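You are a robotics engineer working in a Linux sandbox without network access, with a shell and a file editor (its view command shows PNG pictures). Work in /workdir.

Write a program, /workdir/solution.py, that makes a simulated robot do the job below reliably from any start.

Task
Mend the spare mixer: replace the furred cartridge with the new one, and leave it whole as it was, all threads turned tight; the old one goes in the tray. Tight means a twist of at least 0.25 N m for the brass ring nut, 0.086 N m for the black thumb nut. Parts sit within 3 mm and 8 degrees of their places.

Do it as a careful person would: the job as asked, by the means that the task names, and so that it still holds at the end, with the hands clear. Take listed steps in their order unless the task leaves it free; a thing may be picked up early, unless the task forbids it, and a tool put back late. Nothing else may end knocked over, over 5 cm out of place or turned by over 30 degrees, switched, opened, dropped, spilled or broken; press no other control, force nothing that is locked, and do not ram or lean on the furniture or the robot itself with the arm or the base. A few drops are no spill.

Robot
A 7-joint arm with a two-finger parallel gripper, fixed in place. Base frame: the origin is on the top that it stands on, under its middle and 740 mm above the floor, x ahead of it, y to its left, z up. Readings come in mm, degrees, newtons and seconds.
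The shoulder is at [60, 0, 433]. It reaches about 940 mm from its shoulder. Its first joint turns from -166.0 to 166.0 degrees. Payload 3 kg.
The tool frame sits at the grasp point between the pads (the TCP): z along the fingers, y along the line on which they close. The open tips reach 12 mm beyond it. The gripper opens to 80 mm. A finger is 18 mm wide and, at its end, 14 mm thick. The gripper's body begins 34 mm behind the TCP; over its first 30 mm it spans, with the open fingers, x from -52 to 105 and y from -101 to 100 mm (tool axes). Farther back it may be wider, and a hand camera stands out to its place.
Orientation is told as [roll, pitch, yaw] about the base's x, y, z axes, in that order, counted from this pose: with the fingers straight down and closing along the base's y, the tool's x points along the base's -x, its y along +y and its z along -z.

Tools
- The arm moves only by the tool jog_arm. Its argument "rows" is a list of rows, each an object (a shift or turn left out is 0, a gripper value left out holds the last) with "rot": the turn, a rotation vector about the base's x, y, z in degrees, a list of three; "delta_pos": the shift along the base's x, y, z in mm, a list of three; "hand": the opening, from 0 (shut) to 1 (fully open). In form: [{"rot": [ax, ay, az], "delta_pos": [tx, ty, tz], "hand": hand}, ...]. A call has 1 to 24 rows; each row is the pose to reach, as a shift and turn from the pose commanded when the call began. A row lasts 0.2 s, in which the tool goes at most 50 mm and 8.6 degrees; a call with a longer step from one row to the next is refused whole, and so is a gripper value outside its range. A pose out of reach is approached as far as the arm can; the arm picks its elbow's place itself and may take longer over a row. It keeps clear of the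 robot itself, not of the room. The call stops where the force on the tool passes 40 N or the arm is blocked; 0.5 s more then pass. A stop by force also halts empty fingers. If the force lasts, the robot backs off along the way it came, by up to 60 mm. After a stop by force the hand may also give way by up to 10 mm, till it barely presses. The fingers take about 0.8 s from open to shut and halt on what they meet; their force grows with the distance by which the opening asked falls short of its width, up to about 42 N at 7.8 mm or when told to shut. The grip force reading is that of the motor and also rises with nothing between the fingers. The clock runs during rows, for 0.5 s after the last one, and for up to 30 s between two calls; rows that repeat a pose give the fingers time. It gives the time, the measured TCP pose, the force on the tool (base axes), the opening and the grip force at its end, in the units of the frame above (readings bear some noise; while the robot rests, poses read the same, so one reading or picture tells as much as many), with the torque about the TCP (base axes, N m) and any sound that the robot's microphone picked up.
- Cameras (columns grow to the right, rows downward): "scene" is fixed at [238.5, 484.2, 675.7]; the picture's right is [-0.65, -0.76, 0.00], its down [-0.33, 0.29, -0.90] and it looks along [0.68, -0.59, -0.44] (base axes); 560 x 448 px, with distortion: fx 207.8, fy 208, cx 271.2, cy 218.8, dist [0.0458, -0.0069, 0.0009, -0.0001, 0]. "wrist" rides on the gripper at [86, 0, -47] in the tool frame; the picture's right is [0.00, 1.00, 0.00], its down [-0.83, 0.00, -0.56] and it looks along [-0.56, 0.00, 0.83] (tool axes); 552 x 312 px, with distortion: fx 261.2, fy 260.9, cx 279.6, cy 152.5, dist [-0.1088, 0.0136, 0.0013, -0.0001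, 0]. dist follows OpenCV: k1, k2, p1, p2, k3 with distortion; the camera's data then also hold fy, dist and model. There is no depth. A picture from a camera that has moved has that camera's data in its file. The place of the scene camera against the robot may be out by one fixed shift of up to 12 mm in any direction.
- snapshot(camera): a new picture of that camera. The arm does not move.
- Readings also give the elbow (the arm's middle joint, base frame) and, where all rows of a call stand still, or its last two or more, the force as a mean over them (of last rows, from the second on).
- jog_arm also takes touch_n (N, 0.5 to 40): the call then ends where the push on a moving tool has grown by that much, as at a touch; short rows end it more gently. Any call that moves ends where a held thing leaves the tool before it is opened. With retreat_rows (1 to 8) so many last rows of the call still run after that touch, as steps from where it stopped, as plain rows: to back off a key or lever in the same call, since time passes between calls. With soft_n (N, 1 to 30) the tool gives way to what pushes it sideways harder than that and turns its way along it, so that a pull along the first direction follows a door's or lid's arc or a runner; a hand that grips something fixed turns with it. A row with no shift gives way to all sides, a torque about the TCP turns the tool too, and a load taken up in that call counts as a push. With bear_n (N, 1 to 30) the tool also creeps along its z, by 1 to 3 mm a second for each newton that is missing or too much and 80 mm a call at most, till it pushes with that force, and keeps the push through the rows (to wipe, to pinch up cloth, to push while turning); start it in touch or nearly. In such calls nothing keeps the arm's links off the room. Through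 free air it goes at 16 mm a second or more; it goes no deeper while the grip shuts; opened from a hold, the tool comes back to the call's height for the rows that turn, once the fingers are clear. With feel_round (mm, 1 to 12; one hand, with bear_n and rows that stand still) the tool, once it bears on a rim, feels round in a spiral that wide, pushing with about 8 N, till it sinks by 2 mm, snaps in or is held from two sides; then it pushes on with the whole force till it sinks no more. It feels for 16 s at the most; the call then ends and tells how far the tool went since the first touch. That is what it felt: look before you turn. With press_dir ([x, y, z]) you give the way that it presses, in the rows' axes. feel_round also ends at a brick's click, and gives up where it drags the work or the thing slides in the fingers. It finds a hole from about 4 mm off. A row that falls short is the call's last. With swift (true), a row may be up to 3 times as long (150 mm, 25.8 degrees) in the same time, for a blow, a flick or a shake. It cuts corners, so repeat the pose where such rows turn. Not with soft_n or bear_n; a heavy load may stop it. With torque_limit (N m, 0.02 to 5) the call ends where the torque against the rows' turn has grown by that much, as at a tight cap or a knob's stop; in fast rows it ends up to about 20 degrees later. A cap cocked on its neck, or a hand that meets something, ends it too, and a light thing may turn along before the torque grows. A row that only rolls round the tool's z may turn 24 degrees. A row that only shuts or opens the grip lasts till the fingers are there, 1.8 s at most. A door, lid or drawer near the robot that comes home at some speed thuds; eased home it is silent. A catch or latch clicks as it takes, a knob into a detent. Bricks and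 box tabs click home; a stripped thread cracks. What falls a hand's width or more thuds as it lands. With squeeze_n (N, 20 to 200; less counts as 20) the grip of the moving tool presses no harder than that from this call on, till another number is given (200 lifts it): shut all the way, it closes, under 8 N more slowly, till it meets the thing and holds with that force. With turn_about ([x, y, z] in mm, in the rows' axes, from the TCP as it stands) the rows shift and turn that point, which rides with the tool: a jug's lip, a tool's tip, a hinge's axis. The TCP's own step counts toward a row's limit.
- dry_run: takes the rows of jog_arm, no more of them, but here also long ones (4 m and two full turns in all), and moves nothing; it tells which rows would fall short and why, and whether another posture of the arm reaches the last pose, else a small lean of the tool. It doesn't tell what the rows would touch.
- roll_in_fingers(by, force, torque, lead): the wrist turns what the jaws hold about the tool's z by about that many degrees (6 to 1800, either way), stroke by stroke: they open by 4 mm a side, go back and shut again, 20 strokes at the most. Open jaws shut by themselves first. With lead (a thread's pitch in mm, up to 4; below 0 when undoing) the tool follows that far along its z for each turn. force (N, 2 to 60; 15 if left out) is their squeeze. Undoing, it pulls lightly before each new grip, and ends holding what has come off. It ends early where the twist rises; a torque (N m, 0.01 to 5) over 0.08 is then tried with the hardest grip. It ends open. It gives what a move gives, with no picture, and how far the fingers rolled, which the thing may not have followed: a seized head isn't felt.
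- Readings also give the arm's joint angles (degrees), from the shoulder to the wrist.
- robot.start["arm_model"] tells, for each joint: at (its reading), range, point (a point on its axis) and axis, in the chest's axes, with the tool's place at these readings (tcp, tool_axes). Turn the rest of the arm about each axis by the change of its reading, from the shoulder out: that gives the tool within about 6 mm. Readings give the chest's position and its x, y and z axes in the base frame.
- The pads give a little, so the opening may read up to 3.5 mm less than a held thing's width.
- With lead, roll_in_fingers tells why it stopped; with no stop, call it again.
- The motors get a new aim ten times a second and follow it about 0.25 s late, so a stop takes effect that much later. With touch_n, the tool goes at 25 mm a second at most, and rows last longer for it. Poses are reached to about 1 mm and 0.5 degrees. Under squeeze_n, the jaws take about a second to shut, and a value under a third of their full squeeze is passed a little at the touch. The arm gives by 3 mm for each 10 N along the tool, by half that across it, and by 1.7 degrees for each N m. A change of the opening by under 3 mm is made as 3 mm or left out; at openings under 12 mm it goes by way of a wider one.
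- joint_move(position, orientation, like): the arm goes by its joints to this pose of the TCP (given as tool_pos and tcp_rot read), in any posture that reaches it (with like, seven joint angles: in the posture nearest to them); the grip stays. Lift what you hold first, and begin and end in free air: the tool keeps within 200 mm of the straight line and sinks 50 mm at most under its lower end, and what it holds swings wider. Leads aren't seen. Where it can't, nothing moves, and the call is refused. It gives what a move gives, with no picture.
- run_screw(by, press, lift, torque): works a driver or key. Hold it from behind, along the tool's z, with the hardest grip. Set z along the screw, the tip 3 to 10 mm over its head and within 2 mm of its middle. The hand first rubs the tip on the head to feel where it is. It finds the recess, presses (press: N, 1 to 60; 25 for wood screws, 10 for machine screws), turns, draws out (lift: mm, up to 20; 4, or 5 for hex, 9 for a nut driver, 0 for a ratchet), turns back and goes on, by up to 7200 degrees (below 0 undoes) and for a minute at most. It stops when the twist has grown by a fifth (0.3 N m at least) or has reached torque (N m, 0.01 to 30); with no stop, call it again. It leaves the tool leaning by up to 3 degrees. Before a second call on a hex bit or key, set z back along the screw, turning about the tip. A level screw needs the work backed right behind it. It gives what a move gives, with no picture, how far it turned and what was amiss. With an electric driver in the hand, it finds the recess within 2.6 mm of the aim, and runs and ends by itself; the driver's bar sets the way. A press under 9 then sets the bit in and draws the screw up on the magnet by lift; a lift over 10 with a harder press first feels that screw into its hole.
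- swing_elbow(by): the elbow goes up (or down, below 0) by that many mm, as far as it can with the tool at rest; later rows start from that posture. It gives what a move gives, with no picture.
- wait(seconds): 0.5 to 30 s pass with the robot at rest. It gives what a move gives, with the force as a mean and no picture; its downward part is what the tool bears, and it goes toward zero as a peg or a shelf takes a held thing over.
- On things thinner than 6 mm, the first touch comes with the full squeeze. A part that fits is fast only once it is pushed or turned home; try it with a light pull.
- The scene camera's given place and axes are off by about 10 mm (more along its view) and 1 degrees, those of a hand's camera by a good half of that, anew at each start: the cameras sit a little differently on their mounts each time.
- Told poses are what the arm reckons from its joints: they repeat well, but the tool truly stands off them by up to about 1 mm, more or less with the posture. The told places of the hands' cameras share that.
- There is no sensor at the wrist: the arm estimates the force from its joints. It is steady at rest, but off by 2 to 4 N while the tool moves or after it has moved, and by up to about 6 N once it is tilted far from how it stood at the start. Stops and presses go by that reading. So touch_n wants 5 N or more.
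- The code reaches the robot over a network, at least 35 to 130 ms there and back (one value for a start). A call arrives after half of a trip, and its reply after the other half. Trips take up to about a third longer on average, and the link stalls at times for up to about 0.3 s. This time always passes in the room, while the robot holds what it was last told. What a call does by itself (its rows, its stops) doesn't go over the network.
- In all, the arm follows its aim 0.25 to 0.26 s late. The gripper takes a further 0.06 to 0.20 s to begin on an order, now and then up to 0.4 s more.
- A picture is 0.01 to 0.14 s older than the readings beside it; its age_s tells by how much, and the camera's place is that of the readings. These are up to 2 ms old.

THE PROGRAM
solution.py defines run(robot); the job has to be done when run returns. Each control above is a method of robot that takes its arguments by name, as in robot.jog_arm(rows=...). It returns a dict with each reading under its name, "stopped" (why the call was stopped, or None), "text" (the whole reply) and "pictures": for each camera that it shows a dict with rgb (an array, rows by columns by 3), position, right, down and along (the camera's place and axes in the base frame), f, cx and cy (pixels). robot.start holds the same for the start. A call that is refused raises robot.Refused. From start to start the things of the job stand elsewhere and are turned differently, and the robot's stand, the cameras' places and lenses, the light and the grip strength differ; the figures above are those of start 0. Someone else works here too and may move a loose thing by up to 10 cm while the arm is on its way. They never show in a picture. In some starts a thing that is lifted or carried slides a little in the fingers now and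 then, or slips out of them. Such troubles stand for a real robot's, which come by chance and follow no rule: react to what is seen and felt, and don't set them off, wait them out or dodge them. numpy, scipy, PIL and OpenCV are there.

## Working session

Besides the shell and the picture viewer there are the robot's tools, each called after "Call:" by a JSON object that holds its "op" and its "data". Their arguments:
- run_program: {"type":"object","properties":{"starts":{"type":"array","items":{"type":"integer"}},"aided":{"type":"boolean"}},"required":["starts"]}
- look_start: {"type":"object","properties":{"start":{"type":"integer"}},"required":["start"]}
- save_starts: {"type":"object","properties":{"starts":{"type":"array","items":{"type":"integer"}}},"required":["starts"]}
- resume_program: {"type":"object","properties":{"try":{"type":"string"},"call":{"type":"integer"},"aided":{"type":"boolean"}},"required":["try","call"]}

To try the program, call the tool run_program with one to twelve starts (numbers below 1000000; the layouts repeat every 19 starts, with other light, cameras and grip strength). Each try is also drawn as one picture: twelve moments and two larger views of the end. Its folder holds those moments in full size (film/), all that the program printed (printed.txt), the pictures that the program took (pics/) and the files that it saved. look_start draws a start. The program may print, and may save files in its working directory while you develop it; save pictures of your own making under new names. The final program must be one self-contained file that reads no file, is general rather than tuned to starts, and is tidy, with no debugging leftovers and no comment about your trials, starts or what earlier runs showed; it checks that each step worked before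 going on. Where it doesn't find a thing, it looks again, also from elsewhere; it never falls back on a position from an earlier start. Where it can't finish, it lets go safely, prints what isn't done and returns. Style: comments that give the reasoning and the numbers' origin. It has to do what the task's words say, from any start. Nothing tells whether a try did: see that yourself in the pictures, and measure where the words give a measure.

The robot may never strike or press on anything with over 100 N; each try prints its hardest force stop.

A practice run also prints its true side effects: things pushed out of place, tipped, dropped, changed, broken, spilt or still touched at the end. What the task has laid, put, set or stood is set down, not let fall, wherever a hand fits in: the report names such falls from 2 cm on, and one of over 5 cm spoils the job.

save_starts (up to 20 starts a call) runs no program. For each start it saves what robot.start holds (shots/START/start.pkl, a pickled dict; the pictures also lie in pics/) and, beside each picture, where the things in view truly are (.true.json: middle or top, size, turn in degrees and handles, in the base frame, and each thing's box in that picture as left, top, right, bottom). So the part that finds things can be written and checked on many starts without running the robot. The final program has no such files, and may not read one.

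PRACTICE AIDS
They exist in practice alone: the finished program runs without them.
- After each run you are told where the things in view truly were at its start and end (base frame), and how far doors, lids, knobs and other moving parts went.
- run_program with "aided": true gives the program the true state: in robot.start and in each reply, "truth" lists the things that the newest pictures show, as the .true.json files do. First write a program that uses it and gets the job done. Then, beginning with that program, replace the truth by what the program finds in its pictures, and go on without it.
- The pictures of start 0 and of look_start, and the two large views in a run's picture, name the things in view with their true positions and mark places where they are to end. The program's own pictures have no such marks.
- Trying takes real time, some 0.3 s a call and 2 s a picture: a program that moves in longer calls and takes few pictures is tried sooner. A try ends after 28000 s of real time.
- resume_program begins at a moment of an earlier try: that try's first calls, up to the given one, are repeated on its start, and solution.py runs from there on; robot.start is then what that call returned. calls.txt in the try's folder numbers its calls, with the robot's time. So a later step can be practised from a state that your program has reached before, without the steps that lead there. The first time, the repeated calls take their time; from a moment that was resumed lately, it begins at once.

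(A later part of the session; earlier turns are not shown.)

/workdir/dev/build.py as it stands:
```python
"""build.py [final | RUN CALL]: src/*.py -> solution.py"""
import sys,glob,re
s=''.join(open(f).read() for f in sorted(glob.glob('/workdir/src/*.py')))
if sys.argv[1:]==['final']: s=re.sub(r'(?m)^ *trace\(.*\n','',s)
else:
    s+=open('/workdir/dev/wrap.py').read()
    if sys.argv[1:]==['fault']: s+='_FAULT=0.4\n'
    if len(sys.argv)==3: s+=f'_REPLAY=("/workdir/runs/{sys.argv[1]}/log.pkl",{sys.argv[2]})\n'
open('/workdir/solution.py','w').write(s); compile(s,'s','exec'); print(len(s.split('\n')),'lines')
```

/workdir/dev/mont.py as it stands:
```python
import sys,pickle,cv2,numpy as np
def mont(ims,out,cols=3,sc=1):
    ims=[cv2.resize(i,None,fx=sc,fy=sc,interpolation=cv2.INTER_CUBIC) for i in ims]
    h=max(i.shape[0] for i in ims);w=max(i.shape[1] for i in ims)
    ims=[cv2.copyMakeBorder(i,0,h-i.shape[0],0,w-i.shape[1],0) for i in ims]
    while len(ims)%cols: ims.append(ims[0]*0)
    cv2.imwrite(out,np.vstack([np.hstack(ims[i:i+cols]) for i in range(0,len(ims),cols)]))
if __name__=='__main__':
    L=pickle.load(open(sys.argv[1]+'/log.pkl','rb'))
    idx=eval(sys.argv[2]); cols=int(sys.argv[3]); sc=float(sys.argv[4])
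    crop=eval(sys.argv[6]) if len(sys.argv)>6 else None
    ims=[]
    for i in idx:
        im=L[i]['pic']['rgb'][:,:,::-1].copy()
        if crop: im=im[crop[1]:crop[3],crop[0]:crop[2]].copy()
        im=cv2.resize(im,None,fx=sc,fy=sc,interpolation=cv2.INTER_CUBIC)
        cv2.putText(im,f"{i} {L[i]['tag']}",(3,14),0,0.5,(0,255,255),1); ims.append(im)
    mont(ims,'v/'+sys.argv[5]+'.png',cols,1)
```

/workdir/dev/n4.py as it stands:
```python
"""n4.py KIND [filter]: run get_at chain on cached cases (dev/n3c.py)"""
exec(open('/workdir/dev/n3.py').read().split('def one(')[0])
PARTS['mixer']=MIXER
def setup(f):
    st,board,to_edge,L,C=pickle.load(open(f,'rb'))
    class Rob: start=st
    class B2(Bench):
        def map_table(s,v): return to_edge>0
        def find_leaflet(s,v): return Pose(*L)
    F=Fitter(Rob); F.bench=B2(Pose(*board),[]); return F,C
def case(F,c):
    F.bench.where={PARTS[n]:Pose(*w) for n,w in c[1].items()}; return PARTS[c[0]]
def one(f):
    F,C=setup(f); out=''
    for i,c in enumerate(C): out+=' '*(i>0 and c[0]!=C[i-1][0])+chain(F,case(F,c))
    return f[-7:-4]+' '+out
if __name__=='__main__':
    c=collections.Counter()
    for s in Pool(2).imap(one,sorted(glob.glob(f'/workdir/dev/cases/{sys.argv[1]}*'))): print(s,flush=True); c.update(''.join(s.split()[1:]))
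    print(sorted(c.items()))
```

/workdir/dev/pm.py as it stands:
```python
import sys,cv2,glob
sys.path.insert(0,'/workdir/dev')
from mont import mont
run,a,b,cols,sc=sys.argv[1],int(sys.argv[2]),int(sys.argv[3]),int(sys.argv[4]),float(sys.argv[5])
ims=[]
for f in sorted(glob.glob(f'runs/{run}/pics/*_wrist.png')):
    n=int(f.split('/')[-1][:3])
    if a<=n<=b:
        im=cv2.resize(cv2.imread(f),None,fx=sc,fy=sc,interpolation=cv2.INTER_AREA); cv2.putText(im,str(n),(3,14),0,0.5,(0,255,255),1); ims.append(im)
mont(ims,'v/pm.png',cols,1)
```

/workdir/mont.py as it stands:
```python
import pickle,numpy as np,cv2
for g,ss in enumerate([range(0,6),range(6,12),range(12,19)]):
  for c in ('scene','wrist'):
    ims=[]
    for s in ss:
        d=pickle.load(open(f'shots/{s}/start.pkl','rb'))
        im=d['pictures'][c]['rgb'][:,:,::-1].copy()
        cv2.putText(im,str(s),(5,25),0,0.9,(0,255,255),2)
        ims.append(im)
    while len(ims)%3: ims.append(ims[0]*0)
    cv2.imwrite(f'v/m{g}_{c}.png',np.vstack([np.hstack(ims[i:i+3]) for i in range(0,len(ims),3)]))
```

Call:
{"op": "resume_program", "data": {"try": "063_start241", "call": 265, "aided": true}}

```text
start 241: the program ran to its end; ended at 519 s after 16 calls; force stops 0; side effects: none; picture: runs/066_start241/film.png
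truly, at the start (base frame, mm): new cartridge middle [571.0, 394.0, 40.0], turned -156.0 degrees; chrome tap lever middle [349.0, 363.0, 161.0], turned 45.0 degrees; chrome collar middle [325.0, 339.0, 127.0], turned 45.0 degrees; black thumb nut middle [325.0, 339.0, 174.0], turned 45.0 degrees; tray top [520.0, 534.0, 14.0], turned 45.0 degrees; spare mixer middle [347.0, 362.0, 67.0], turned 45.0 degrees
truly, at the end (base frame, mm): new cartridge middle [326.0, 341.0, 135.0], turned 45.0 degrees; chrome tap lever middle [140.0, 408.0, 15.0], turned 45.0 degrees; brass ring nut middle [325.0, 340.0, 125.0], turned 149.0 degrees; chrome collar middle [392.0, 492.0, 24.0], turned 45.0 degrees; black thumb nut middle [42.0, 395.0, 7.0], turned -7.0 degrees; furred cartridge middle [520.0, 537.0, 54.0], turned 45.0 degrees; tray top [520.0, 534.0, 14.0], turned 45.0 degrees; spare mixer middle [347.0, 362.0, 67.0], turned 45.0 degrees; tap parts board middle [346.0, 361.0, 5.0], turned 45.0 degrees; tray middle [520.0, 534.0, 24.0], turned 45.0 degrees; tap leaflet middle [192.0, 702.0, 133.0], turned 62.0 degrees
[('brass ring', 150.0), ('spare mixe', 45.0)]
shut [0.29, 0.08, 0.17] 36.1 [('brass ring', 150.0), ('spare mixe', 45.0)]
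24.1 0.7 None [('brass ring', 150.0), ('spare mixe', 45.0)]
22.2 0.84 None [('brass ring', 150.0), ('spare mixe', 45.0)]
20.0 0.73 None [('brass ring', 150.0), ('spare mixe', 45.0)]
17.8 0.51 None [('brass ring', 150.0), ('spare mixe', 45.0)]
15.9 0.38 None [('brass ring', 149.0), ('spare mixe', 45.0)]
13.9 0.46 None [('brass ring', 149.0), ('spare mixe', 45.0)]
```

```bash
cd /workdir && cp old/final_062.py solution.py; for k in board mixer; do echo old $k; SRC=old/src_062 timeout 130 python dev/n4.py $k; echo new $k; timeout 130 python dev/n4.py $k; done
```

```text
old board
177 00000 00 000 00 520
180 00000 00 000 00 01Y
181 X0000 00 000 00 00X
184 00000 00 000 00 000
186 00000 00 000 00 1X0
187 00000 00 000 00 0X1
[('0', 80), ('1', 3), ('2', 1), ('5', 1), ('X', 4), ('Y', 1)]
new board
177 00000 00 000 00 520
180 00000 00 000 00 01Y
181 X0000 00 000 00 00X
184 00000 00 000 00 000
186 00000 00 000 00 1X0
187 00000 00 000 00 0X1
[('0', 80), ('1', 3), ('2', 1), ('5', 1), ('X', 4), ('Y', 1)]
old mixer
new mixer
```

```bash
cd /workdir && pkill -f n4.py; (for k in mixer; do echo new $k; python dev/n4.py $k; echo old $k; SRC=old/src_062 python dev/n4.py $k; done > /tmp/mc.txt 2>&1 &) ; python dev/build.py fault
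```

```text
2131 lines
```

Call:
{"op": "run_program", "data": {"starts": [1092,1093,1094,1095,1096,1097,1098,1099,1100,1101,1102,1103], "aided": true}}

```text
start 1092: the program ran to its end; ended at 1219 s after 638 calls; force stops 0; side effects: none; picture: runs/067_start1092/film.png
truly, at the start (base frame, mm): new cartridge middle [137.0, 584.0, 50.0], turned -155.0 degrees; chrome tap lever middle [140.0, 453.0, 161.0], turned 90.0 degrees; chrome collar middle [140.0, 420.0, 127.0], turned 90.0 degrees; black thumb nut middle [140.0, 420.0, 174.0], turned 90.0 degrees; tray top [140.0, 695.0, 14.0], turned 90.0 degrees
truly, at the end (base frame, mm): chrome tap lever middle [140.0, 454.0, 161.0], turned 89.0 degrees; chrome collar middle [140.0, 420.0, 127.0], turned 93.0 degrees; black thumb nut middle [140.0, 420.0, 174.0], turned 111.0 degrees; furred cartridge middle [139.0, 696.0, 54.0], turned 90.0 degrees; tray top [140.0, 695.0, 14.0], turned 90.0 degrees; spare mixer middle [140.0, 451.0, 67.0], turned 90.0 degrees; tap parts board middle [140.0, 450.0, 5.0], turned 90.0 degrees; tray middle [140.0, 695.0, 24.0], turned 90.0 degrees; tap leaflet middle [-243.0, 429.0, 133.0], turned 75.0 degrees
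Setback: the thumb nut has slipped out of the fingers.
Setback: the new cartridge has slipped out of the fingers.
Setback: the ring nut has slipped out of the fingers.
Setback: the ring nut has slipped out of the fingers.
The mixer is mended.
638 1219s END cpu 212.84

start 1093: the program ran to its end; ended at 990 s after 546 calls; force stops 0; side effects: none; picture: runs/067_start1093/film.png
truly, at the start (base frame, mm): new cartridge middle [722.0, 277.0, 40.0], turned 62.0 degrees; chrome tap lever middle [490.0, 222.0, 161.0], turned 45.0 degrees; chrome collar middle [467.0, 198.0, 127.0], turned 45.0 degrees; black thumb nut middle [467.0, 198.0, 174.0], turned 45.0 degrees; tray top [661.0, 393.0, 14.0], turned 45.0 degrees; spare mixer middle [489.0, 220.0, 67.0], turned 45.0 degrees; tap parts board middle [488.0, 219.0, 5.0], turned 45.0 degrees; tap leaflet middle [258.0, 314.0, 133.0], turned 54.0 degrees
truly, at the end (base frame, mm): chrome tap lever middle [491.0, 222.0, 161.0], turned 45.0 degrees; chrome collar middle [467.0, 198.0, 127.0], turned 45.0 degrees; black thumb nut middle [467.0, 198.0, 174.0], turned -150.0 degrees; furred cartridge middle [659.0, 394.0, 54.0], turned 46.0 degrees; tray top [661.0, 393.0, 14.0], turned 45.0 degrees; spare mixer middle [489.0, 220.0, 67.0], turned 45.0 degrees; tap parts board middle [488.0, 219.0, 5.0], turned 45.0 degrees; tap leaflet middle [258.0, 314.0, 133.0], turned 54.0 degrees; tray middle [661.0, 393.0, 24.0], turned 45.0 degrees
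Setback: the thumb nut has slipped out of the fingers.
Setback: the ring nut has slipped out of the fingers.
Setback: the furred cartridge has slipped out of the fingers.
The mixer is mended.
546 990s END cpu 164.27

start 1094: the program ran to its end; ended at 886 s after 317 calls; force stops 0; side effects: none; picture: runs/067_start1094/film.png
truly, at the start (base frame, mm): new cartridge middle [510.0, 317.0, 50.0], turned 62.0 degrees; chrome tap lever middle [349.0, 292.0, 161.0], turned 45.0 degrees; chrome collar middle [325.0, 269.0, 127.0], turned 45.0 degrees; black thumb nut middle [325.0, 269.0, 174.0], turned 45.0 degrees; tray top [520.0, 463.0, 14.0], turned 45.0 degrees
truly, at the end (base frame, mm): new cartridge middle [510.0, 317.0, 50.0], turned 62.0 degrees; chrome tap lever middle [340.0, 466.0, 10.0], turned 50.0 degrees; brass ring nut middle [381.0, 510.0, 13.0], turned -25.0 degrees; chrome collar middle [391.0, 419.0, 24.0], turned 45.0 degrees; black thumb nut middle [425.0, 474.0, 17.0], turned -30.0 degrees; furred cartridge middle [36.0, 279.0, 16.0], turned 111.0 degrees; tray top [520.0, 463.0, 14.0], turned 45.0 degrees; tap leaflet middle [59.0, 449.0, 133.0], turned 44.0 degrees; spare mixer middle [347.0, 291.0, 67.0], turned 45.0 degrees; tap parts board middle [346.0, 290.0, 5.0], turned 45.0 degrees
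Setback: the lever has slipped out of the fingers.
Setback: the ring nut has slipped out of the fingers.
Setback: the furred cartridge has slipped out of the fingers.
Setback: the hand can't get at the furred cartridge.
Setback: the hand can't get at the furred cartridge.
Setback: the hand can't get at the furred cartridge.
Setback: the hand can't get at the furred cartridge.
Setback: the hand can't get at the furred cartridge.
Stopped, since 6 tries with the furred cartridge have failed. Not done: furred cartridge put in the tray, new cartridge fitted, ring nut fitted, collar fitted, lever fitted, thumb nut fitted
317 886s END cpu 284.30

start 1095: the program ran to its end; ended at 1370 s after 688 calls; force stops 0; side effects: none; picture: runs/067_start1095/film.png
truly, at the start (base frame, mm): new cartridge middle [439.0, 595.0, 16.0], turned 86.0 degrees; chrome tap lever middle [290.0, 453.0, 161.0], turned 90.0 degrees; chrome collar middle [290.0, 420.0, 127.0], turned 90.0 degrees; black thumb nut middle [290.0, 420.0, 174.0], turned 90.0 degrees; tray top [310.0, 694.0, 14.0], turned -23.0 degrees; spare mixer middle [290.0, 451.0, 67.0], turned 90.0 degrees
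truly, at the end (base frame, mm): chrome tap lever middle [291.0, 454.0, 161.0], turned 89.0 degrees; chrome collar middle [290.0, 420.0, 127.0], turned 84.0 degrees; black thumb nut middle [290.0, 420.0, 174.0], turned 162.0 degrees; furred cartridge middle [311.0, 695.0, 54.0], turned 91.0 degrees; tray top [310.0, 694.0, 14.0], turned -23.0 degrees; spare mixer middle [290.0, 451.0, 67.0], turned 90.0 degrees; tap parts board middle [290.0, 450.0, 5.0], turned 90.0 degrees; tray middle [310.0, 694.0, 24.0], turned -23.0 degrees
Setback: the new cartridge has slipped out of the fingers.
Setback: the lever has slipped out of the fingers.
Setback: the collar has slipped out of the fingers.
Setback: the ring nut has slipped out of the fingers.
Setback: the furred cartridge has slipped out of the fingers.
Setback: the new cartridge isn't where it was.
Setback: the thumb nut isn't where it was.
The mixer is mended.
688 1370s END cpu 342.13

start 1096: the program ran to its end; ended at 1176 s after 460 calls; force stops 1, the hardest at 40 N; side effects: mixer dome on the floor; picture: runs/067_start1096/film.png
truly, at the start (base frame, mm): new cartridge middle [571.0, 394.0, 40.0], turned -156.0 degrees; chrome tap lever middle [349.0, 363.0, 161.0], turned 45.0 degrees; chrome collar middle [325.0, 339.0, 127.0], turned 45.0 degrees; black thumb nut middle [325.0, 339.0, 174.0], turned 45.0 degrees; tray top [520.0, 534.0, 14.0], turned 45.0 degrees; spare mixer middle [347.0, 362.0, 67.0], turned 45.0 degrees; tap parts board middle [346.0, 361.0, 5.0], turned 45.0 degrees
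truly, at the end (base frame, mm): new cartridge middle [571.0, 394.0, 40.0], turned -156.0 degrees; chrome tap lever middle [126.0, 396.0, 15.0], turned 74.0 degrees; brass ring nut middle [325.0, 339.0, 125.0], turned 45.0 degrees; black thumb nut middle [42.0, 397.0, 7.0], turned -6.0 degrees; furred cartridge middle [326.0, 340.0, 135.0], turned 45.0 degrees; tray top [520.0, 534.0, 14.0], turned 45.0 degrees; spare mixer middle [347.0, 362.0, 67.0], turned 45.0 degrees; tap parts board middle [346.0, 361.0, 5.0], turned 45.0 degrees; tray middle [520.0, 534.0, 24.0], turned 45.0 degrees; tap leaflet middle [193.0, 702.0, 133.0], turned 62.0 degrees
Setback: the lever has slipped out of the fingers.
Setback: the collar has slipped out of the fingers.
Setback: the collar isn't where it was.
Setback: the collar isn't where it was.
Setback: the collar isn't where it was.
Stopped, since the collar is nowhere to be seen. Not done: collar taken off, ring nut taken off, furred cartridge put in the tray, new cartridge fitted, ring nut fitted, collar fitted, lever fitted, thumb nut fitted
460 1176s END cpu 600.15

start 1097: the program ran to its end; ended at 1184 s after 579 calls; force stops 0; side effects: none; picture: runs/067_start1097/film.png
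truly, at the start (base frame, mm): new cartridge middle [681.0, 216.0, 50.0], turned 105.0 degrees; chrome tap lever middle [526.0, 186.0, 161.0], turned 45.0 degrees; chrome collar middle [502.0, 163.0, 127.0], turned 45.0 degrees; black thumb nut middle [502.0, 163.0, 174.0], turned 45.0 degrees; tray top [697.0, 357.0, 14.0], turned 45.0 degrees; spare mixer middle [524.0, 185.0, 67.0], turned 45.0 degrees; tap parts board middle [523.0, 184.0, 5.0], turned 45.0 degrees
truly, at the end (base frame, mm): chrome tap lever middle [526.0, 186.0, 161.0], turned 46.0 degrees; chrome collar middle [502.0, 162.0, 127.0], turned 91.0 degrees; black thumb nut middle [502.0, 162.0, 174.0], turned 155.0 degrees; furred cartridge middle [696.0, 358.0, 54.0], turned 45.0 degrees; tray top [697.0, 357.0, 14.0], turned 45.0 degrees; spare mixer middle [524.0, 184.0, 67.0], turned 45.0 degrees; tap parts board middle [523.0, 184.0, 5.0], turned 45.0 degrees; tray middle [697.0, 357.0, 24.0], turned 45.0 degrees; tap leaflet middle [238.0, 439.0, 133.0], turned 59.0 degrees
Setback: the ring nut has slipped out of the fingers.
Setback: the new cartridge has slipped out of the fingers.
Setback: the collar has slipped out of the fingers.
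Setback: the lever has slipped out of the fingers.
The mixer is mended.
579 1184s END cpu 228.42

start 1098: the program ran to its end; ended at 1103 s after 575 calls; force stops 1, the hardest at 45 N; side effects: none; picture: runs/067_start1098/film.png
truly, at the start (base frame, mm): new cartridge middle [678.0, 136.0, 50.0], turned -9.0 degrees; chrome tap lever middle [526.0, 116.0, 161.0], turned 45.0 degrees; chrome collar middle [502.0, 92.0, 127.0], turned 45.0 degrees; black thumb nut middle [502.0, 92.0, 174.0], turned 45.0 degrees; tray top [696.0, 287.0, 14.0], turned 45.0 degrees; tap leaflet middle [288.0, 371.0, 133.0], turned 21.0 degrees
truly, at the end (base frame, mm): chrome tap lever middle [526.0, 116.0, 161.0], turned 45.0 degrees; chrome collar middle [502.0, 92.0, 127.0], turned 46.0 degrees; black thumb nut middle [502.0, 92.0, 174.0], turned -75.0 degrees; furred cartridge middle [700.0, 286.0, 54.0], turned 45.0 degrees; tray top [696.0, 287.0, 14.0], turned 45.0 degrees; spare mixer middle [524.0, 114.0, 67.0], turned 44.0 degrees; tap parts board middle [523.0, 113.0, 5.0], turned 45.0 degrees; tray middle [696.0, 287.0, 24.0], turned 45.0 degrees; tap leaflet middle [288.0, 371.0, 133.0], turned 21.0 degrees
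Setback: the ring nut has slipped out of the fingers.
Setback: the furred cartridge has slipped out of the fingers.
Setback: the lever has slipped out of the fingers.
Setback: the thumb nut has slipped out of the fingers.
The mixer is mended.
575 1103s END cpu 227.64

start 1099: the program ran to its end; ended at 1195 s after 597 calls; force stops 0; side effects: none; picture: runs/067_start1099/film.png
truly, at the start (base frame, mm): new cartridge middle [233.0, 566.0, 50.0], turned 84.0 degrees; chrome tap lever middle [240.0, 403.0, 161.0], turned 90.0 degrees; chrome collar middle [240.0, 370.0, 127.0], turned 90.0 degrees; black thumb nut middle [240.0, 370.0, 174.0], turned 90.0 degrees; tray top [240.0, 645.0, 14.0], turned 90.0 degrees; spare mixer middle [240.0, 401.0, 67.0], turned 90.0 degrees; tap parts board middle [240.0, 400.0, 5.0], turned 90.0 degrees; tap leaflet middle [-95.0, 455.0, 133.0], turned 72.0 degrees; tray middle [240.0, 645.0, 24.0], turned 90.0 degrees
truly, at the end (base frame, mm): chrome tap lever middle [240.0, 404.0, 161.0], turned 91.0 degrees; chrome collar middle [240.0, 370.0, 127.0], turned 90.0 degrees; black thumb nut middle [240.0, 370.0, 174.0], turned 1.0 degrees; furred cartridge middle [239.0, 646.0, 54.0], turned 90.0 degrees; tray top [240.0, 645.0, 14.0], turned 90.0 degrees; spare mixer middle [240.0, 402.0, 67.0], turned 90.0 degrees; tap parts board middle [240.0, 400.0, 5.0], turned 90.0 degrees; tray middle [240.0, 645.0, 24.0], turned 90.0 degrees; tap leaflet middle [-95.0, 455.0, 133.0], turned 72.0 degrees
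Setback: the thumb nut has slipped out of the fingers.
Setback: the lever has slipped out of the fingers.
Setback: the new cartridge has slipped out of the fingers.
The mixer is mended.
597 1195s END cpu 263.09

start 1100: the program ran to its end; ended at 1189 s after 618 calls; force stops 0; side effects: none; picture: runs/067_start1100/film.png
truly, at the start (base frame, mm): new cartridge middle [359.0, 694.0, 40.0], turned 148.0 degrees; chrome tap lever middle [240.0, 503.0, 161.0], turned 90.0 degrees; chrome collar middle [240.0, 470.0, 127.0], turned 90.0 degrees; black thumb nut middle [240.0, 470.0, 174.0], turned 90.0 degrees; tray top [240.0, 745.0, 14.0], turned 90.0 degrees
truly, at the end (base frame, mm): chrome tap lever middle [239.0, 504.0, 161.0], turned 90.0 degrees; chrome collar middle [240.0, 470.0, 127.0], turned -160.0 degrees; black thumb nut middle [240.0, 470.0, 174.0], turned 111.0 degrees; furred cartridge middle [242.0, 747.0, 54.0], turned 90.0 degrees; tray top [240.0, 745.0, 14.0], turned 90.0 degrees; spare mixer middle [240.0, 501.0, 67.0], turned 90.0 degrees; tap parts board middle [240.0, 500.0, 5.0], turned 90.0 degrees; tap leaflet middle [-44.0, 538.0, 133.0], turned 98.0 degrees; tray middle [240.0, 745.0, 24.0], turned 90.0 degrees
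Setback: the thumb nut has slipped out of the fingers.
Setback: the lever has slipped out of the fingers.
Setback: the ring nut has slipped out of the fingers.
Setback: the collar has slipped out of the fingers.
The mixer is mended.
618 1189s END cpu 254.05

start 1101: the program ran to its end; ended at 486 s after 247 calls; force stops 0; side effects: none; picture: runs/067_start1101/film.png
truly, at the start (base frame, mm): new cartridge middle [413.0, 645.0, 40.0], turned 180.0 degrees; chrome tap lever middle [290.0, 503.0, 161.0], turned 90.0 degrees; chrome collar middle [290.0, 470.0, 127.0], turned 90.0 degrees; black thumb nut middle [290.0, 470.0, 174.0], turned 90.0 degrees; tray top [290.0, 745.0, 14.0], turned 90.0 degrees; spare mixer middle [290.0, 501.0, 67.0], turned 90.0 degrees
truly, at the end (base frame, mm): new cartridge middle [413.0, 645.0, 40.0], turned 180.0 degrees; chrome tap lever middle [372.0, 345.0, 19.0], turned -17.0 degrees; brass ring nut middle [320.0, 280.0, 18.0], turned 71.0 degrees; chrome collar middle [125.0, 565.0, 14.0], turned 90.0 degrees; black thumb nut middle [291.0, 359.0, 17.0], turned -139.0 degrees; furred cartridge middle [295.0, 741.0, 54.0], turned 90.0 degrees; tray top [290.0, 745.0, 14.0], turned 90.0 degrees; spare mixer middle [290.0, 501.0, 67.0], turned 90.0 degrees; tap parts board middle [290.0, 500.0, 5.0], turned 90.0 degrees
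Setback: the thumb nut has slipped out of the fingers.
Setback: the lever has slipped out of the fingers.
Setback: the furred cartridge has slipped out of the fingers.
Setback: the furred cartridge isn't where it was.
Stopped, since the furred cartridge is nowhere to be seen. Not done: furred cartridge put in the tray, new cartridge fitted, ring nut fitted, collar fitted, lever fitted, thumb nut fitted
247 486s END cpu 96.19

start 1102: the program ran to its end; ended at 827 s after 482 calls; force stops 0; side effects: none; picture: runs/067_start1102/film.png
truly, at the start (base frame, mm): new cartridge middle [655.0, 203.0, 40.0], turned 30.0 degrees; chrome tap lever middle [490.0, 222.0, 161.0], turned 45.0 degrees; chrome collar middle [467.0, 198.0, 127.0], turned 45.0 degrees; black thumb nut middle [467.0, 198.0, 174.0], turned 45.0 degrees; tray top [661.0, 392.0, 14.0], turned 45.0 degrees; tap leaflet middle [181.0, 379.0, 133.0], turned 27.0 degrees
truly, at the end (base frame, mm): chrome tap lever middle [491.0, 223.0, 161.0], turned 46.0 degrees; chrome collar middle [467.0, 198.0, 127.0], turned 42.0 degrees; black thumb nut middle [467.0, 198.0, 174.0], turned 129.0 degrees; furred cartridge middle [660.0, 394.0, 54.0], turned 44.0 degrees; tray top [661.0, 392.0, 14.0], turned 45.0 degrees; spare mixer middle [489.0, 220.0, 67.0], turned 45.0 degrees; tap parts board middle [488.0, 219.0, 5.0], turned 45.0 degrees; tap leaflet middle [181.0, 379.0, 133.0], turned 27.0 degrees; tray middle [661.0, 392.0, 24.0], turned 45.0 degrees
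Setback: the thumb nut has slipped out of the fingers.
Setback: the thumb nut has slipped out of the fingers.
Setback: the ring nut has slipped out of the fingers.
The mixer is mended.
482 827s END cpu 121.88

start 1103: the program ran to its end; ended at 1462 s after 759 calls; force stops 0; side effects: none; picture: runs/067_start1103/film.png
truly, at the start (base frame, mm): new cartridge middle [441.0, 551.0, 17.0], turned 97.0 degrees; chrome tap lever middle [290.0, 453.0, 161.0], turned 90.0 degrees; chrome collar middle [290.0, 420.0, 127.0], turned 90.0 degrees; black thumb nut middle [290.0, 420.0, 174.0], turned 90.0 degrees; tray top [290.0, 695.0, 14.0], turned 90.0 degrees; tap leaflet middle [9.0, 550.0, 133.0], turned 89.0 degrees
truly, at the end (base frame, mm): chrome tap lever middle [290.0, 455.0, 161.0], turned 89.0 degrees; chrome collar middle [290.0, 421.0, 127.0], turned -8.0 degrees; black thumb nut middle [290.0, 421.0, 174.0], turned -34.0 degrees; furred cartridge middle [291.0, 695.0, 54.0], turned 90.0 degrees; tray top [290.0, 695.0, 14.0], turned 90.0 degrees; spare mixer middle [290.0, 452.0, 67.0], turned 90.0 degrees; tap parts board middle [290.0, 450.0, 5.0], turned 90.0 degrees; tap leaflet middle [9.0, 550.0, 133.0], turned 89.0 degrees; tray middle [290.0, 695.0, 24.0], turned 90.0 degrees
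Setback: the thumb nut has slipped out of the fingers.
Setback: the new cartridge has slipped out of the fingers.
Setback: the ring nut has slipped out of the fingers.
Setback: the collar has slipped out of the fingers.
Setback: the lever has slipped out of the fingers.
The mixer is mended.
759 1462s END cpu 331.95
```

```bash
cd /workdir && cp old/final_062.py solution.py; cat /tmp/mc.txt; tail -48 runs/067_start1101/trace.txt | cut -c1-230; grep -n '!!' runs/067_start109[68]/trace.txt | grep -i "force" | cut -c1-260; python dev/pm.py 067_start1101 225 300 5 0.66
```

```text
new mixer
177 500X0 0L 000 00 32Y
180 X1002 23 L20 00 00Y
181 00100 01 00Y 11 000
184 11X10 02 000 00 101
186 21X10 00 X00 00 YX1
187 1L101 00 000 01 L00
[('0', 50), ('1', 17), ('2', 6), ('3', 2), ('5', 1), ('L', 4), ('X', 6), ('Y', 4)]
old mixer
177 500X0 0L 000 00 32Y
180 X1002 23 L20 00 00Y
181 00100 01 00Y 11 000
184 11X10 02 000 00 101
186 21X10 00 X00 00 YX1
187 1L101 00 000 01 L00
[('0', 50), ('1', 17), ('2', 6), ('3', 2), ('5', 1), ('L', 4), ('X', 6), ('Y', 4)]
162 330s put ring nut [320.2 280.9 30.6 0.00 0.00 89.9] 19.82
165 338s hold ring nut 0.79 0.56 free 0.92 [0.15 -0.14 -0.40] 1.46 False
166 344s down ring nut [0.16 0.33 -0.16 -0.10 -0.20 -0.25] -0.20 [320.3 280.9 10.0]
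170 348s confirm ring nut 0.82 1 [-0.11 -0.24 -0.00] 0.00
172 353s sight tray ((0.94 [289.3 744.8 9.9] 0.88) (0.93 [289.3 744.8 10.1] 0.94))
172 353s ground 0.91 0.92 0.42 4.14
172 353s examine tray [0.95] [289.1 744.7 10.0] 0.00 89.93
175 360s sight tray ((0.82 [284.6 747.9 3.54] 3.72) (0.77 [287.5 744.1 14.7] 2.96))
175 360s ground 0.83 0.87 0.42 0.39
175 360s examine tray [0.94 0.81] [288.9 744.4 10.0] 0.00 89.84
178 367s confirm mixer 0.78 1 [0.19 0.17 0.00] -0.11
181 371s grip furred cartridge 8.80 [0.08 0.53 -0.10 0.00 -0.00 -0.18]
181 371s felt 179.80 -0.53 [0.21 0.10 0.00] q3 3.50 8.80
183 375s put furred cartridge [288.9 744.9 75.9 0.00 0.00 179.8] 2.73
183 375s INJECT furred cartridge
184 380s SETBACK the furred cartridge has slipped out of the fingers
190 387s sight furred cartridge ((0.64 [192.2 570.0 9.6] 0.81) (0.55 [198.1 566.9 30.4] 109.30) (0.55 [209.1 572.5 41.9] 108.87))
190 387s ground 0.63 0.64 0.50 1.09
190 387s examine furred cartridge [0.63] [193.0 569.6 10.0] 0.00 -0.02
193 395s sight furred cartridge ((0.65 [192.5 570.3 10.7] 0.87) (0.55 [199.6 586.1 40.5] 110.09) (0.51 [190.8 590.8 15.4] 64.88))
193 395s ground 0.63 0.65 0.50 0.75
193 395s examine furred cartridge [0.63 0.67] [193.0 569.8 10.0] 0.00 0.00
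196 405s sight tray ((0.87 [275.8 748.9 15.1] 4.15))
196 405s ground 0.54 0.84 0.42 4.18
196 405s examine tray [0.48] [275.4 748.0 10.0] 0.00 89.94
198 410s sight tray ((0.75 [278.6 743.8 8.13] 3.46) (0.61 [298.6 752.8 -4.19] 3.96))
198 410s ground 0.27 0.59 0.42 3.85
198 410s examine tray [0.66 0.55] [295.4 752.3 -8.35] 3.85 -90.08
198 410s pick furred cartridge [193.0 569.8 72.0 0.00 0.00 0.00] 8.50
203 423s confirm furred cartridge 0.77 1 [0.26 0.52 -0.00] 0.00
205 424s confirm furred cartridge 0.80 1 [-0.27 0.00 -0.00] -0.00
210 431s grip furred cartridge 8.80 [-0.09 -0.16 -0.20 0.20 0.00 0.20]
211 433s put furred cartridge [295.2 740.3 57.5 0.00 -0.00 0.18] 5.64
213 436s hold furred cartridge 0.78 -0.21 free 0.81 [0.32 0.04 -0.69] 1.49 False
214 436s confirm tray 0.68 1 [1.50 -0.47 -0.00] -0.01
216 442s down furred cartridge [0.15 0.75 18.6 0.20 0.00 0.02] 0.10 [295.5 741.2 -4.35]
220 446s confirm furred cartridge 0.39 1 [-1.39 -0.51 0.00] -0.00
220 446s SETBACK the furred cartridge isn't where it was
226 453s sight furred cartridge ()
228 458s sight furred cartridge ((0.11 [304.6 797.2 -0.80] 2.19) (0.02 [279.8 829.4 18.0] 88.44) (0.01 [285.9 820.3 19.2] 65.20))
231 464s sight furred cartridge ()
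234 468s sight furred cartridge ()
237 471s sight furred cartridge ()
240 475s sight furred cartridge ((0.12 [100.7 577.6 16.8] 90.44) (0.10 [138.8 566.1 30.0] 110.13) (0.07 [110.6 575.0 0.19] 0.93))
243 480s sight furred cartridge ((0.09 [122.6 543.6 16.2] 64.92) (0.09 [123.8 552.1 17.4] 90.12) (0.07 [113.2 552.7 29.3] 110.08))
246 484s sight furred cartridge ()
246 484s TROUBLE the furred cartridge is nowhere to be seen
247 486s END cpu 96.19
runs/067_start1098/trace.txt:147:315 624s !! jog_arm ft_torque: [-0.32, 0.06, -0.11] | stopped in row 10: the force on the tool passed its limit at 45 N (the readings are from after the stop); the commanded pose is now the measured one
```

View /workdir/v/pm.png

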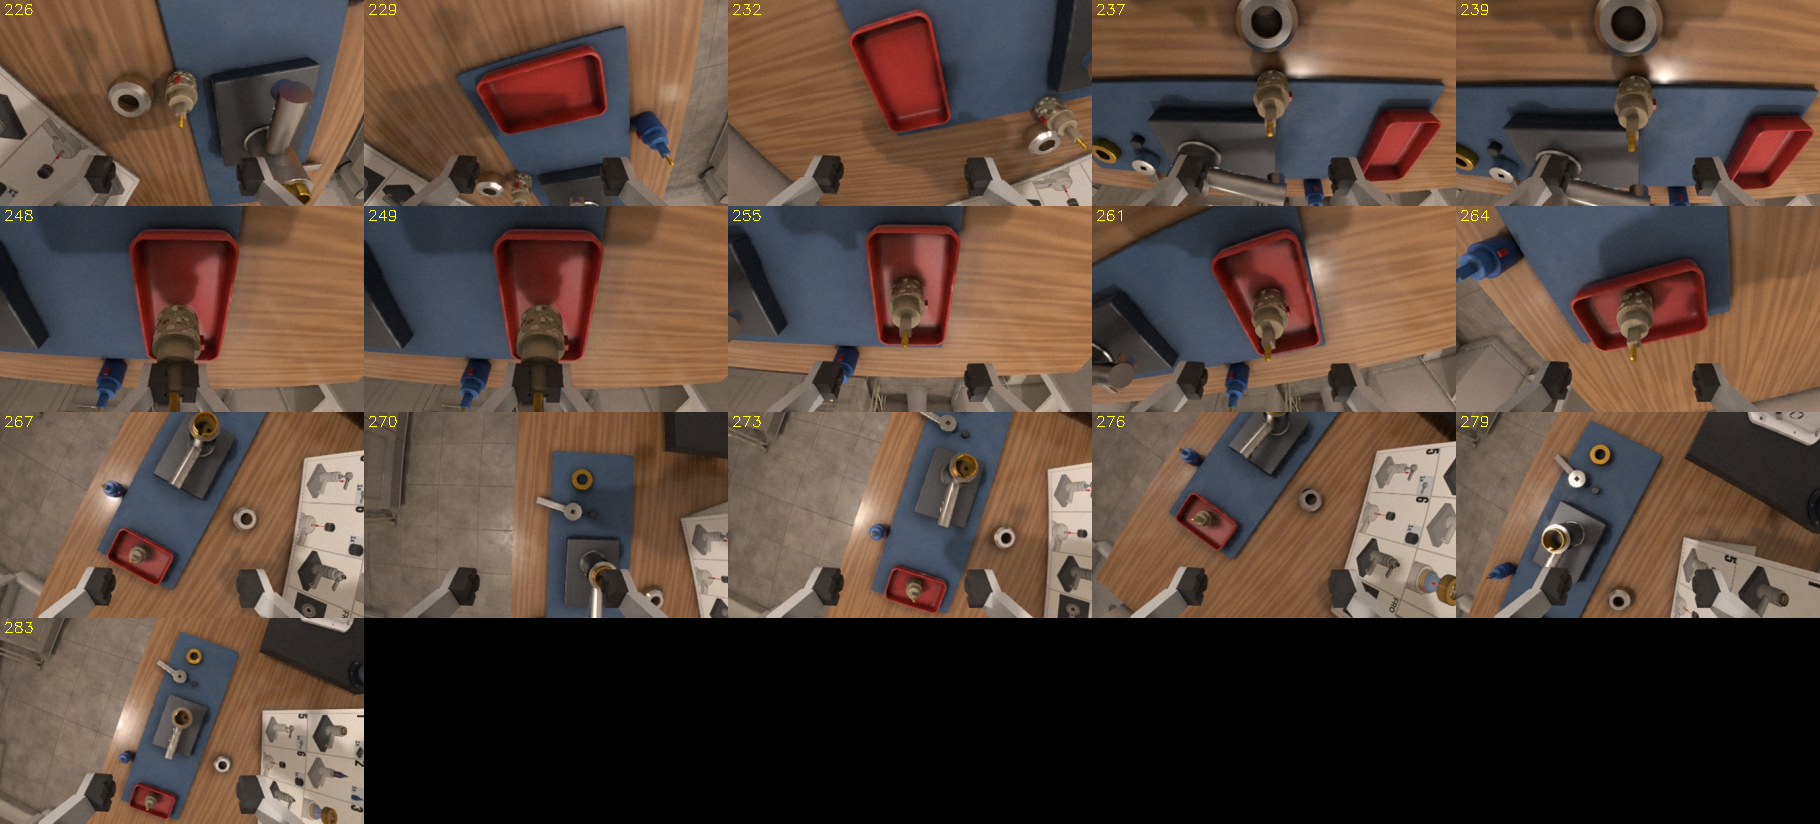

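```bash
cd /workdir && sed -n 60,237p src/d_find.py; grep -h "examine tray \[[0-9.]* [0-9.]*" runs/0[2-6]*/trace.txt | wc -l; grep "examine tray \[[0-9.]* [0-9.]*" runs/0[2-6]*/trace.txt | grep -v " 10.0\] 0.00" | cut -c1-160; echo; grep -h "examine tray \[[0-9.]* [0-9.]*\]" runs/0[2-6]*/trace.txt | tr -d '[]' | awk '{print ($5<$6?$5:$6)}' | sort -n | head -20 | tr '\n' ' '; sed -n 140,152p runs/067_start1098/trace.txt | cut -c1-200
```

```text
    """
    mount = views[0].mount

    def place(x):
        return upright(mixer.p + [x[0], x[1], 0], mixer.yaw + x[2])

    def remount(x):
        return Pose(mount.p + x[3:6], turn(x[6:]) @ mount.R)

    x, score = fit_edges(views, solids, place, (10, 10, 2, 7, 7, 7, 0.7, 0.7, 0.7), reaches,
                         [(hiding, mixer)], remount)
    for view in views:
        view.mount = remount(x)
    return place(x), score


def find_mixer(views, board):
    """The mixer's pose and the fit's score, from views all round and the board's rough place.

    The board's long, lone edges come first, since they are found from far off. They
    leave open at which end the spout is; the mixer's own edges tell that.
    """
    middle = Pose((BOARD.low + BOARD.high) / 2 * X + BOARD_TOP * Z)
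    mixer, _ = calibrate(views, board @ middle.inverse(), [BOARD], (24, 16, 10, 6, 3), WHOLE)
    ends = [mixer @ middle @ upright((0, 0, 0), yaw) @ middle.inverse() for yaw in (0, 180)]
    scores = [fit_pose(views, WHOLE[1:], end, (4, 3, 2), (3, 3, 3), (0.1, 0.1, 0.1))[1] for end in ends]
    return calibrate(views, ends[np.argmax(scores)], [BOARD] + WHOLE, (6, 4, 3, 2, 2))


def attitudes(part):
    """The ways in which a part can lie or lean on something, each turned every way."""
    def all_round(attitude):
        return [turn(Z * yaw) @ attitude for yaw in range(0, 360, 10 if part.span > 1.5 * part.radius else 20)]

    if part in (TRAY, MIXER):
        return [all_round(np.eye(3))]
    if part is LEVER:
        return [all_round(turn(X * roll) @ turn(Y * dip))
                for roll, dip in ((0, 0), (0, 20), (180, 5), (180, 27), (90, -10), (-90, -10), (30, 0), (-30, 0))]
    if LUG in part.solids:
        return [[np.eye(3)], *(all_round(turn(Y * -tilt)) for tilt in (65, 90, 110))]
    return [[np.eye(3)], [turn(X * 180)], *(all_round(turn(Y * -tilt)) for tilt in (35, 90, 140))]


def painted(view, part, pose):
    """How far the part's bulk has its colour, 0 to 1. Mirroring sides and bores may leave only a third of it."""
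    pixels = view.project(pose.out(part.bulk))
    inside = np.zeros(view.rgb.shape[:2], np.uint8)
    cv2.fillConvexPoly(inside, cv2.convexHull(pixels.round().astype(np.int32)), 1)
    return min(1, share(view.paint(part.colour, inside > 0), view.bare[inside > 0]) / 0.3)


def share(values, counting):
    """The mean of the values that count; less if fewer than half of them do."""
    return float(values @ counting / max(counting.sum(), len(counting) / 2, 12))


def likeness(view, part, pose, others):
    """How sure it is, by its edges and colour, that the part is there."""
    _, pixels, normals = view.outline(part.shape, pose, others)
    hits = view.on_edges(*view.nearest_edges(pixels, normals, 2), pose.p)
    return share(hits, view.sample(pixels, view.bare)[:, 0]) * painted(view, part, pose)


def sunk_in(part, pose, others):
    """Whether a part at this pose would be well inside the mixer or the tray. Lighter things may have given way."""
    points = pose.out(part.bulk[::4])
    return np.mean(sum(solid.holds(place.into(points)) for solids, place in others for solid in solids
                       if solids in (MIXER.solids, TRAY.solids))) > 0.1


def search(view, part, ground, others):
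    """Look all over a picture for a part. Gives a list of (likeness, pose), the best first.

    ground is the height of the bare ground that each pixel should show, or -1. Patches of
    the part's colour on it are tried with each way in which the part can lie.
    """
    view.bare = np.float32((ground >= 0) & (ndimage.morphological_gradient(ground, 7) == 0))
    far = np.linalg.norm(view.on_level([view.middle], BOARD_TOP)[0] - view.camera.p)
    size = part.radius * view.focal[0] / far
    paint = view.paint(part.colour) * view.bare
    blobs = cv2.GaussianBlur(paint, (0, 0), 0.6 * size) - 0.7 * cv2.GaussianBlur(paint, (0, 0), 1.8 * size)
    rows, columns = np.nonzero((blobs == ndimage.maximum_filter(blobs, int(2 * size))) & (blobs > 0.08))

    smooth = cv2.GaussianBlur(view.rgb, (0, 0), max(0.8, size / 20))
    slope = np.stack(np.gradient(smooth, axis=(1, 0)), -1) * view.bare[..., None, None]
    steps = np.unique(np.linspace(-size, size, 19).round())
    shifts = np.stack(np.meshgrid(steps, steps), -1).reshape(-1, 1, 2)
    reaches = (max(2, round(size / 6)), 2, 2)

    def laid(attitude, pixel, level):
        rise = part.resting(attitude, np.zeros(3)).out(part.middle)[2]
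        return part.resting(attitude, at_height(view.on_level([pixel], level + rise)[0], level))

    def slid(attitude, patch, level):
        """The best few of the outline's shifts round the patch: edges should run along it, not across."""
        _, pixels, normals = view.outline(part.shape, laid(attitude, patch, level), pixels_apart=max(3, size / 4))
        if len(pixels) < 8:
            return []
        column, row = np.clip((pixels + shifts).round().astype(int), 0, view.size - 1).T
        across, along = (np.linalg.norm(np.einsum("psck,pk->psc", slope[row, column], way), axis=-1)
                         for way in (normals, normals[:, ::-1] * (1, -1)))
        merit = np.mean(np.maximum(across - along, 0) / (across + 4), 0)
        peaks = merit == ndimage.maximum_filter(merit.reshape(len(steps), -1), 3).ravel()
        return [(merit[i], attitude, patch + shifts[i, 0]) for i in np.flatnonzero(peaks)]

    found = []
    for patch in np.c_[columns, rows][np.argsort(-blobs[rows, columns])][:6]:
        column, row = np.clip(patch + circle(1.5 * size)[:, :2], 0, view.size - 1).astype(int).T
        for level, way in itertools.product(set(ground[row, column]) - {-1}, attitudes(part)):
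            guesses = [guess for attitude in way for guess in slid(attitude, patch, level)]
            fits = [fit_pose([view], part.shape, laid(attitude, pixel, level), reaches, (5, 5, 3), (2, 2, 6), others)
                    for _, attitude, pixel in sorted(guesses, key=first, reverse=True)[:3]]
            found += [(likeness(view, part, pose, others), pose) for pose, _ in sorted(fits, key=second)[-1:]
                      if not sunk_in(part, pose, others)]
        if any(like > 0.7 for like, _ in found):        # no wrong fit gets that far
            break
    return sorted(found, key=first, reverse=True)


def best_near(views, part, pose, others):
    """The best fit from starts round a pose. Fits can stick a few mm off, along the longest edges."""
    return max((fit_pose(views, part.shape, Pose(np.multiply(way, part.radius / 4)) @ pose, (6, 4, 2, 2),
                         (3, 3, 3), (4, 4, 6), others) for way in itertools.product((0, -1, 1), repeat=3)), key=second)


def best_attitude(views, part, pose, others):
    """With the part's middle known, try all the ways in which it can lie there."""
    def merit(fit):
        """In doubt it is upright. But from below, the ring nut shows only faint edges, brass on brass."""
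        found, score = fit
        favour = 0.03 * (found.tilt < 9) + 0.13 * (part is RING_NUT and found.tilt > 120)
        return score + favour - sunk_in(part, found, others)

    middle = pose.out(part.middle)
    guesses = [pose] + [Pose(middle - attitude @ part.middle, attitude) for way in attitudes(part) for attitude in way]
    fits = [fit_pose(views, part.shape, guess, (4, 2), (2, 2, 2), (3, 3, 6), others) for guess in guesses]
    return max((fit_pose(views, part.shape, guess, (4, 3, 2, 2), (3, 3, 3), (5, 5, 6), others)
                for guess, _ in sorted(fits, key=second)[-8:]), key=merit)[0]


def either_way_up(part, pose):
    return pose, pose @ Pose(2 * part.middle, turn(X * 180))


def turn_to_handle(views, pose, others):
    """The lever's pose that finds most of the handle's edges. The hub alone fits turned any way, even over."""
    def found(fit):
        outlines = [(view, *view.outline(LEVER.shape, fit, others)) for view in views]
        return sum((view.on_edges(*view.nearest_edges(pixels, normals, 2), fit.p) - 0.2) @ (points[:, 0] > 0)
                   for view, points, pixels, normals in outlines)

    guesses = [end @ upright((0, 0, 0), spin) for end in either_way_up(LEVER, pose) for spin in range(0, 360, 6)]
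    return max((fit_pose(views, LEVER.shape, guess, (8, 5, 3, 2), (1, 1, 1), (3, 3, 3), others)[0]
                for guess in guesses), key=found)


def turn_to_hole(views, pose, others):
    """The thumb nut's pose with the dark hole in its foot, or None if no picture shows one of its ends."""
    ends, votes = either_way_up(THUMB_NUT, pose), [0, 0]
    for view, (i, end) in itertools.product(views, enumerate(ends)):
        eye = end.into(view.camera.p)
        facing = -eye[2] / np.linalg.norm(eye)
        if facing > 0.3 and view.sees(end.out(circle(6)), others).all():
            hole, face = (np.median(view.sample(view.project(end.out(circle(r)))).sum(1)) for r in (1, 4.5))
            votes[i] += facing * np.clip(0.85 - hole / face, -0.1, 0.2)     # the hole is darker by a quarter or more
            trace("hole", i, facing, 1 - hole / face)
    return ends[np.argmax(votes)] if any(votes) else None


def turn_to_lug(views, pose):
    """A cartridge's pose with x through its red lug, or None if no picture shows that."""
    spins = np.arange(0, 360, 3)
    spots = pose.out([19.5 * towards(spin) + z * Z for spin in spins for z in (24, 27, 30)])
    red = sum(view.sample(view.project(spots), view.paint("red"))[:, 0] * view.sees(spots, [(CARTRIDGE, pose)])
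              for view in views).reshape(len(spins), -1).mean(1)
    red = ndimage.gaussian_filter1d(red, 2, mode="wrap") - ndimage.uniform_filter1d(red, 20, mode="wrap")
    return pose @ upright((0, 0, 0), spins[red.argmax()]) if red.max() > 0.25 else None
184
runs/067_start1101/trace.txt:198 410s examine tray [0.66 0.55] [295.4 752.3 -8.35] 3.85 -90.08

0.46 0.54 0.55 0.60 0.60 0.65 0.65 0.65 0.65 0.65 0.66 0.67 0.68 0.68 0.69 0.69 0.69 0.70 0.70 0.70 299 592s felt 177.00 -0.16 [-0.40 0.05 0.00] q3 0.40 46.20
300 595s felt -63.00 -0.39 [-0.44 0.10 0.00] q3 -42.70 46.20
304 601s felt 177.00 -0.27 [-0.46 0.14 0.00] q3 0.20 45.80
305 605s felt -63.10 -0.26 [-0.47 0.20 0.00] q3 -43.10 45.80
309 611s felt 177.10 0.06 [-0.47 0.15 0.00] q3 -0.10 46.00
310 615s felt -62.60 -0.48 [-0.48 0.12 0.00] q3 -43.10 46.20
314 621s felt 176.90 0.05 [-0.46 0.10 0.00] q3 0.00 46.20
315 624s !! jog_arm ft_torque: [-0.32, 0.06, -0.11] | stopped in row 10: the force on the tool passed its limit at 45 N (the readings are from after the stop); the commanded pose is now the measured o
319 628s felt 76.80 0.64 [-0.52 0.12 0.00] q3 -17.80 46.20
320 641s !! roll_in_fingers ft_torque: [-0.22, 0.04, -0.23] | fingers rolled: 1.0 | strokes: 2 | stopped: the twist at the wrist rose to the torque asked for
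326 648s confirm mixer 0.68 1 [-0.03 0.02 0.00] -0.47
330 653s confirm mixer 0.63 1 [-0.69 0.68 -0.00] -0.62
331 653s seated ring nut 0.84 (1 1) [-0.35 0.53 -0.85] 1.02 0.00
```

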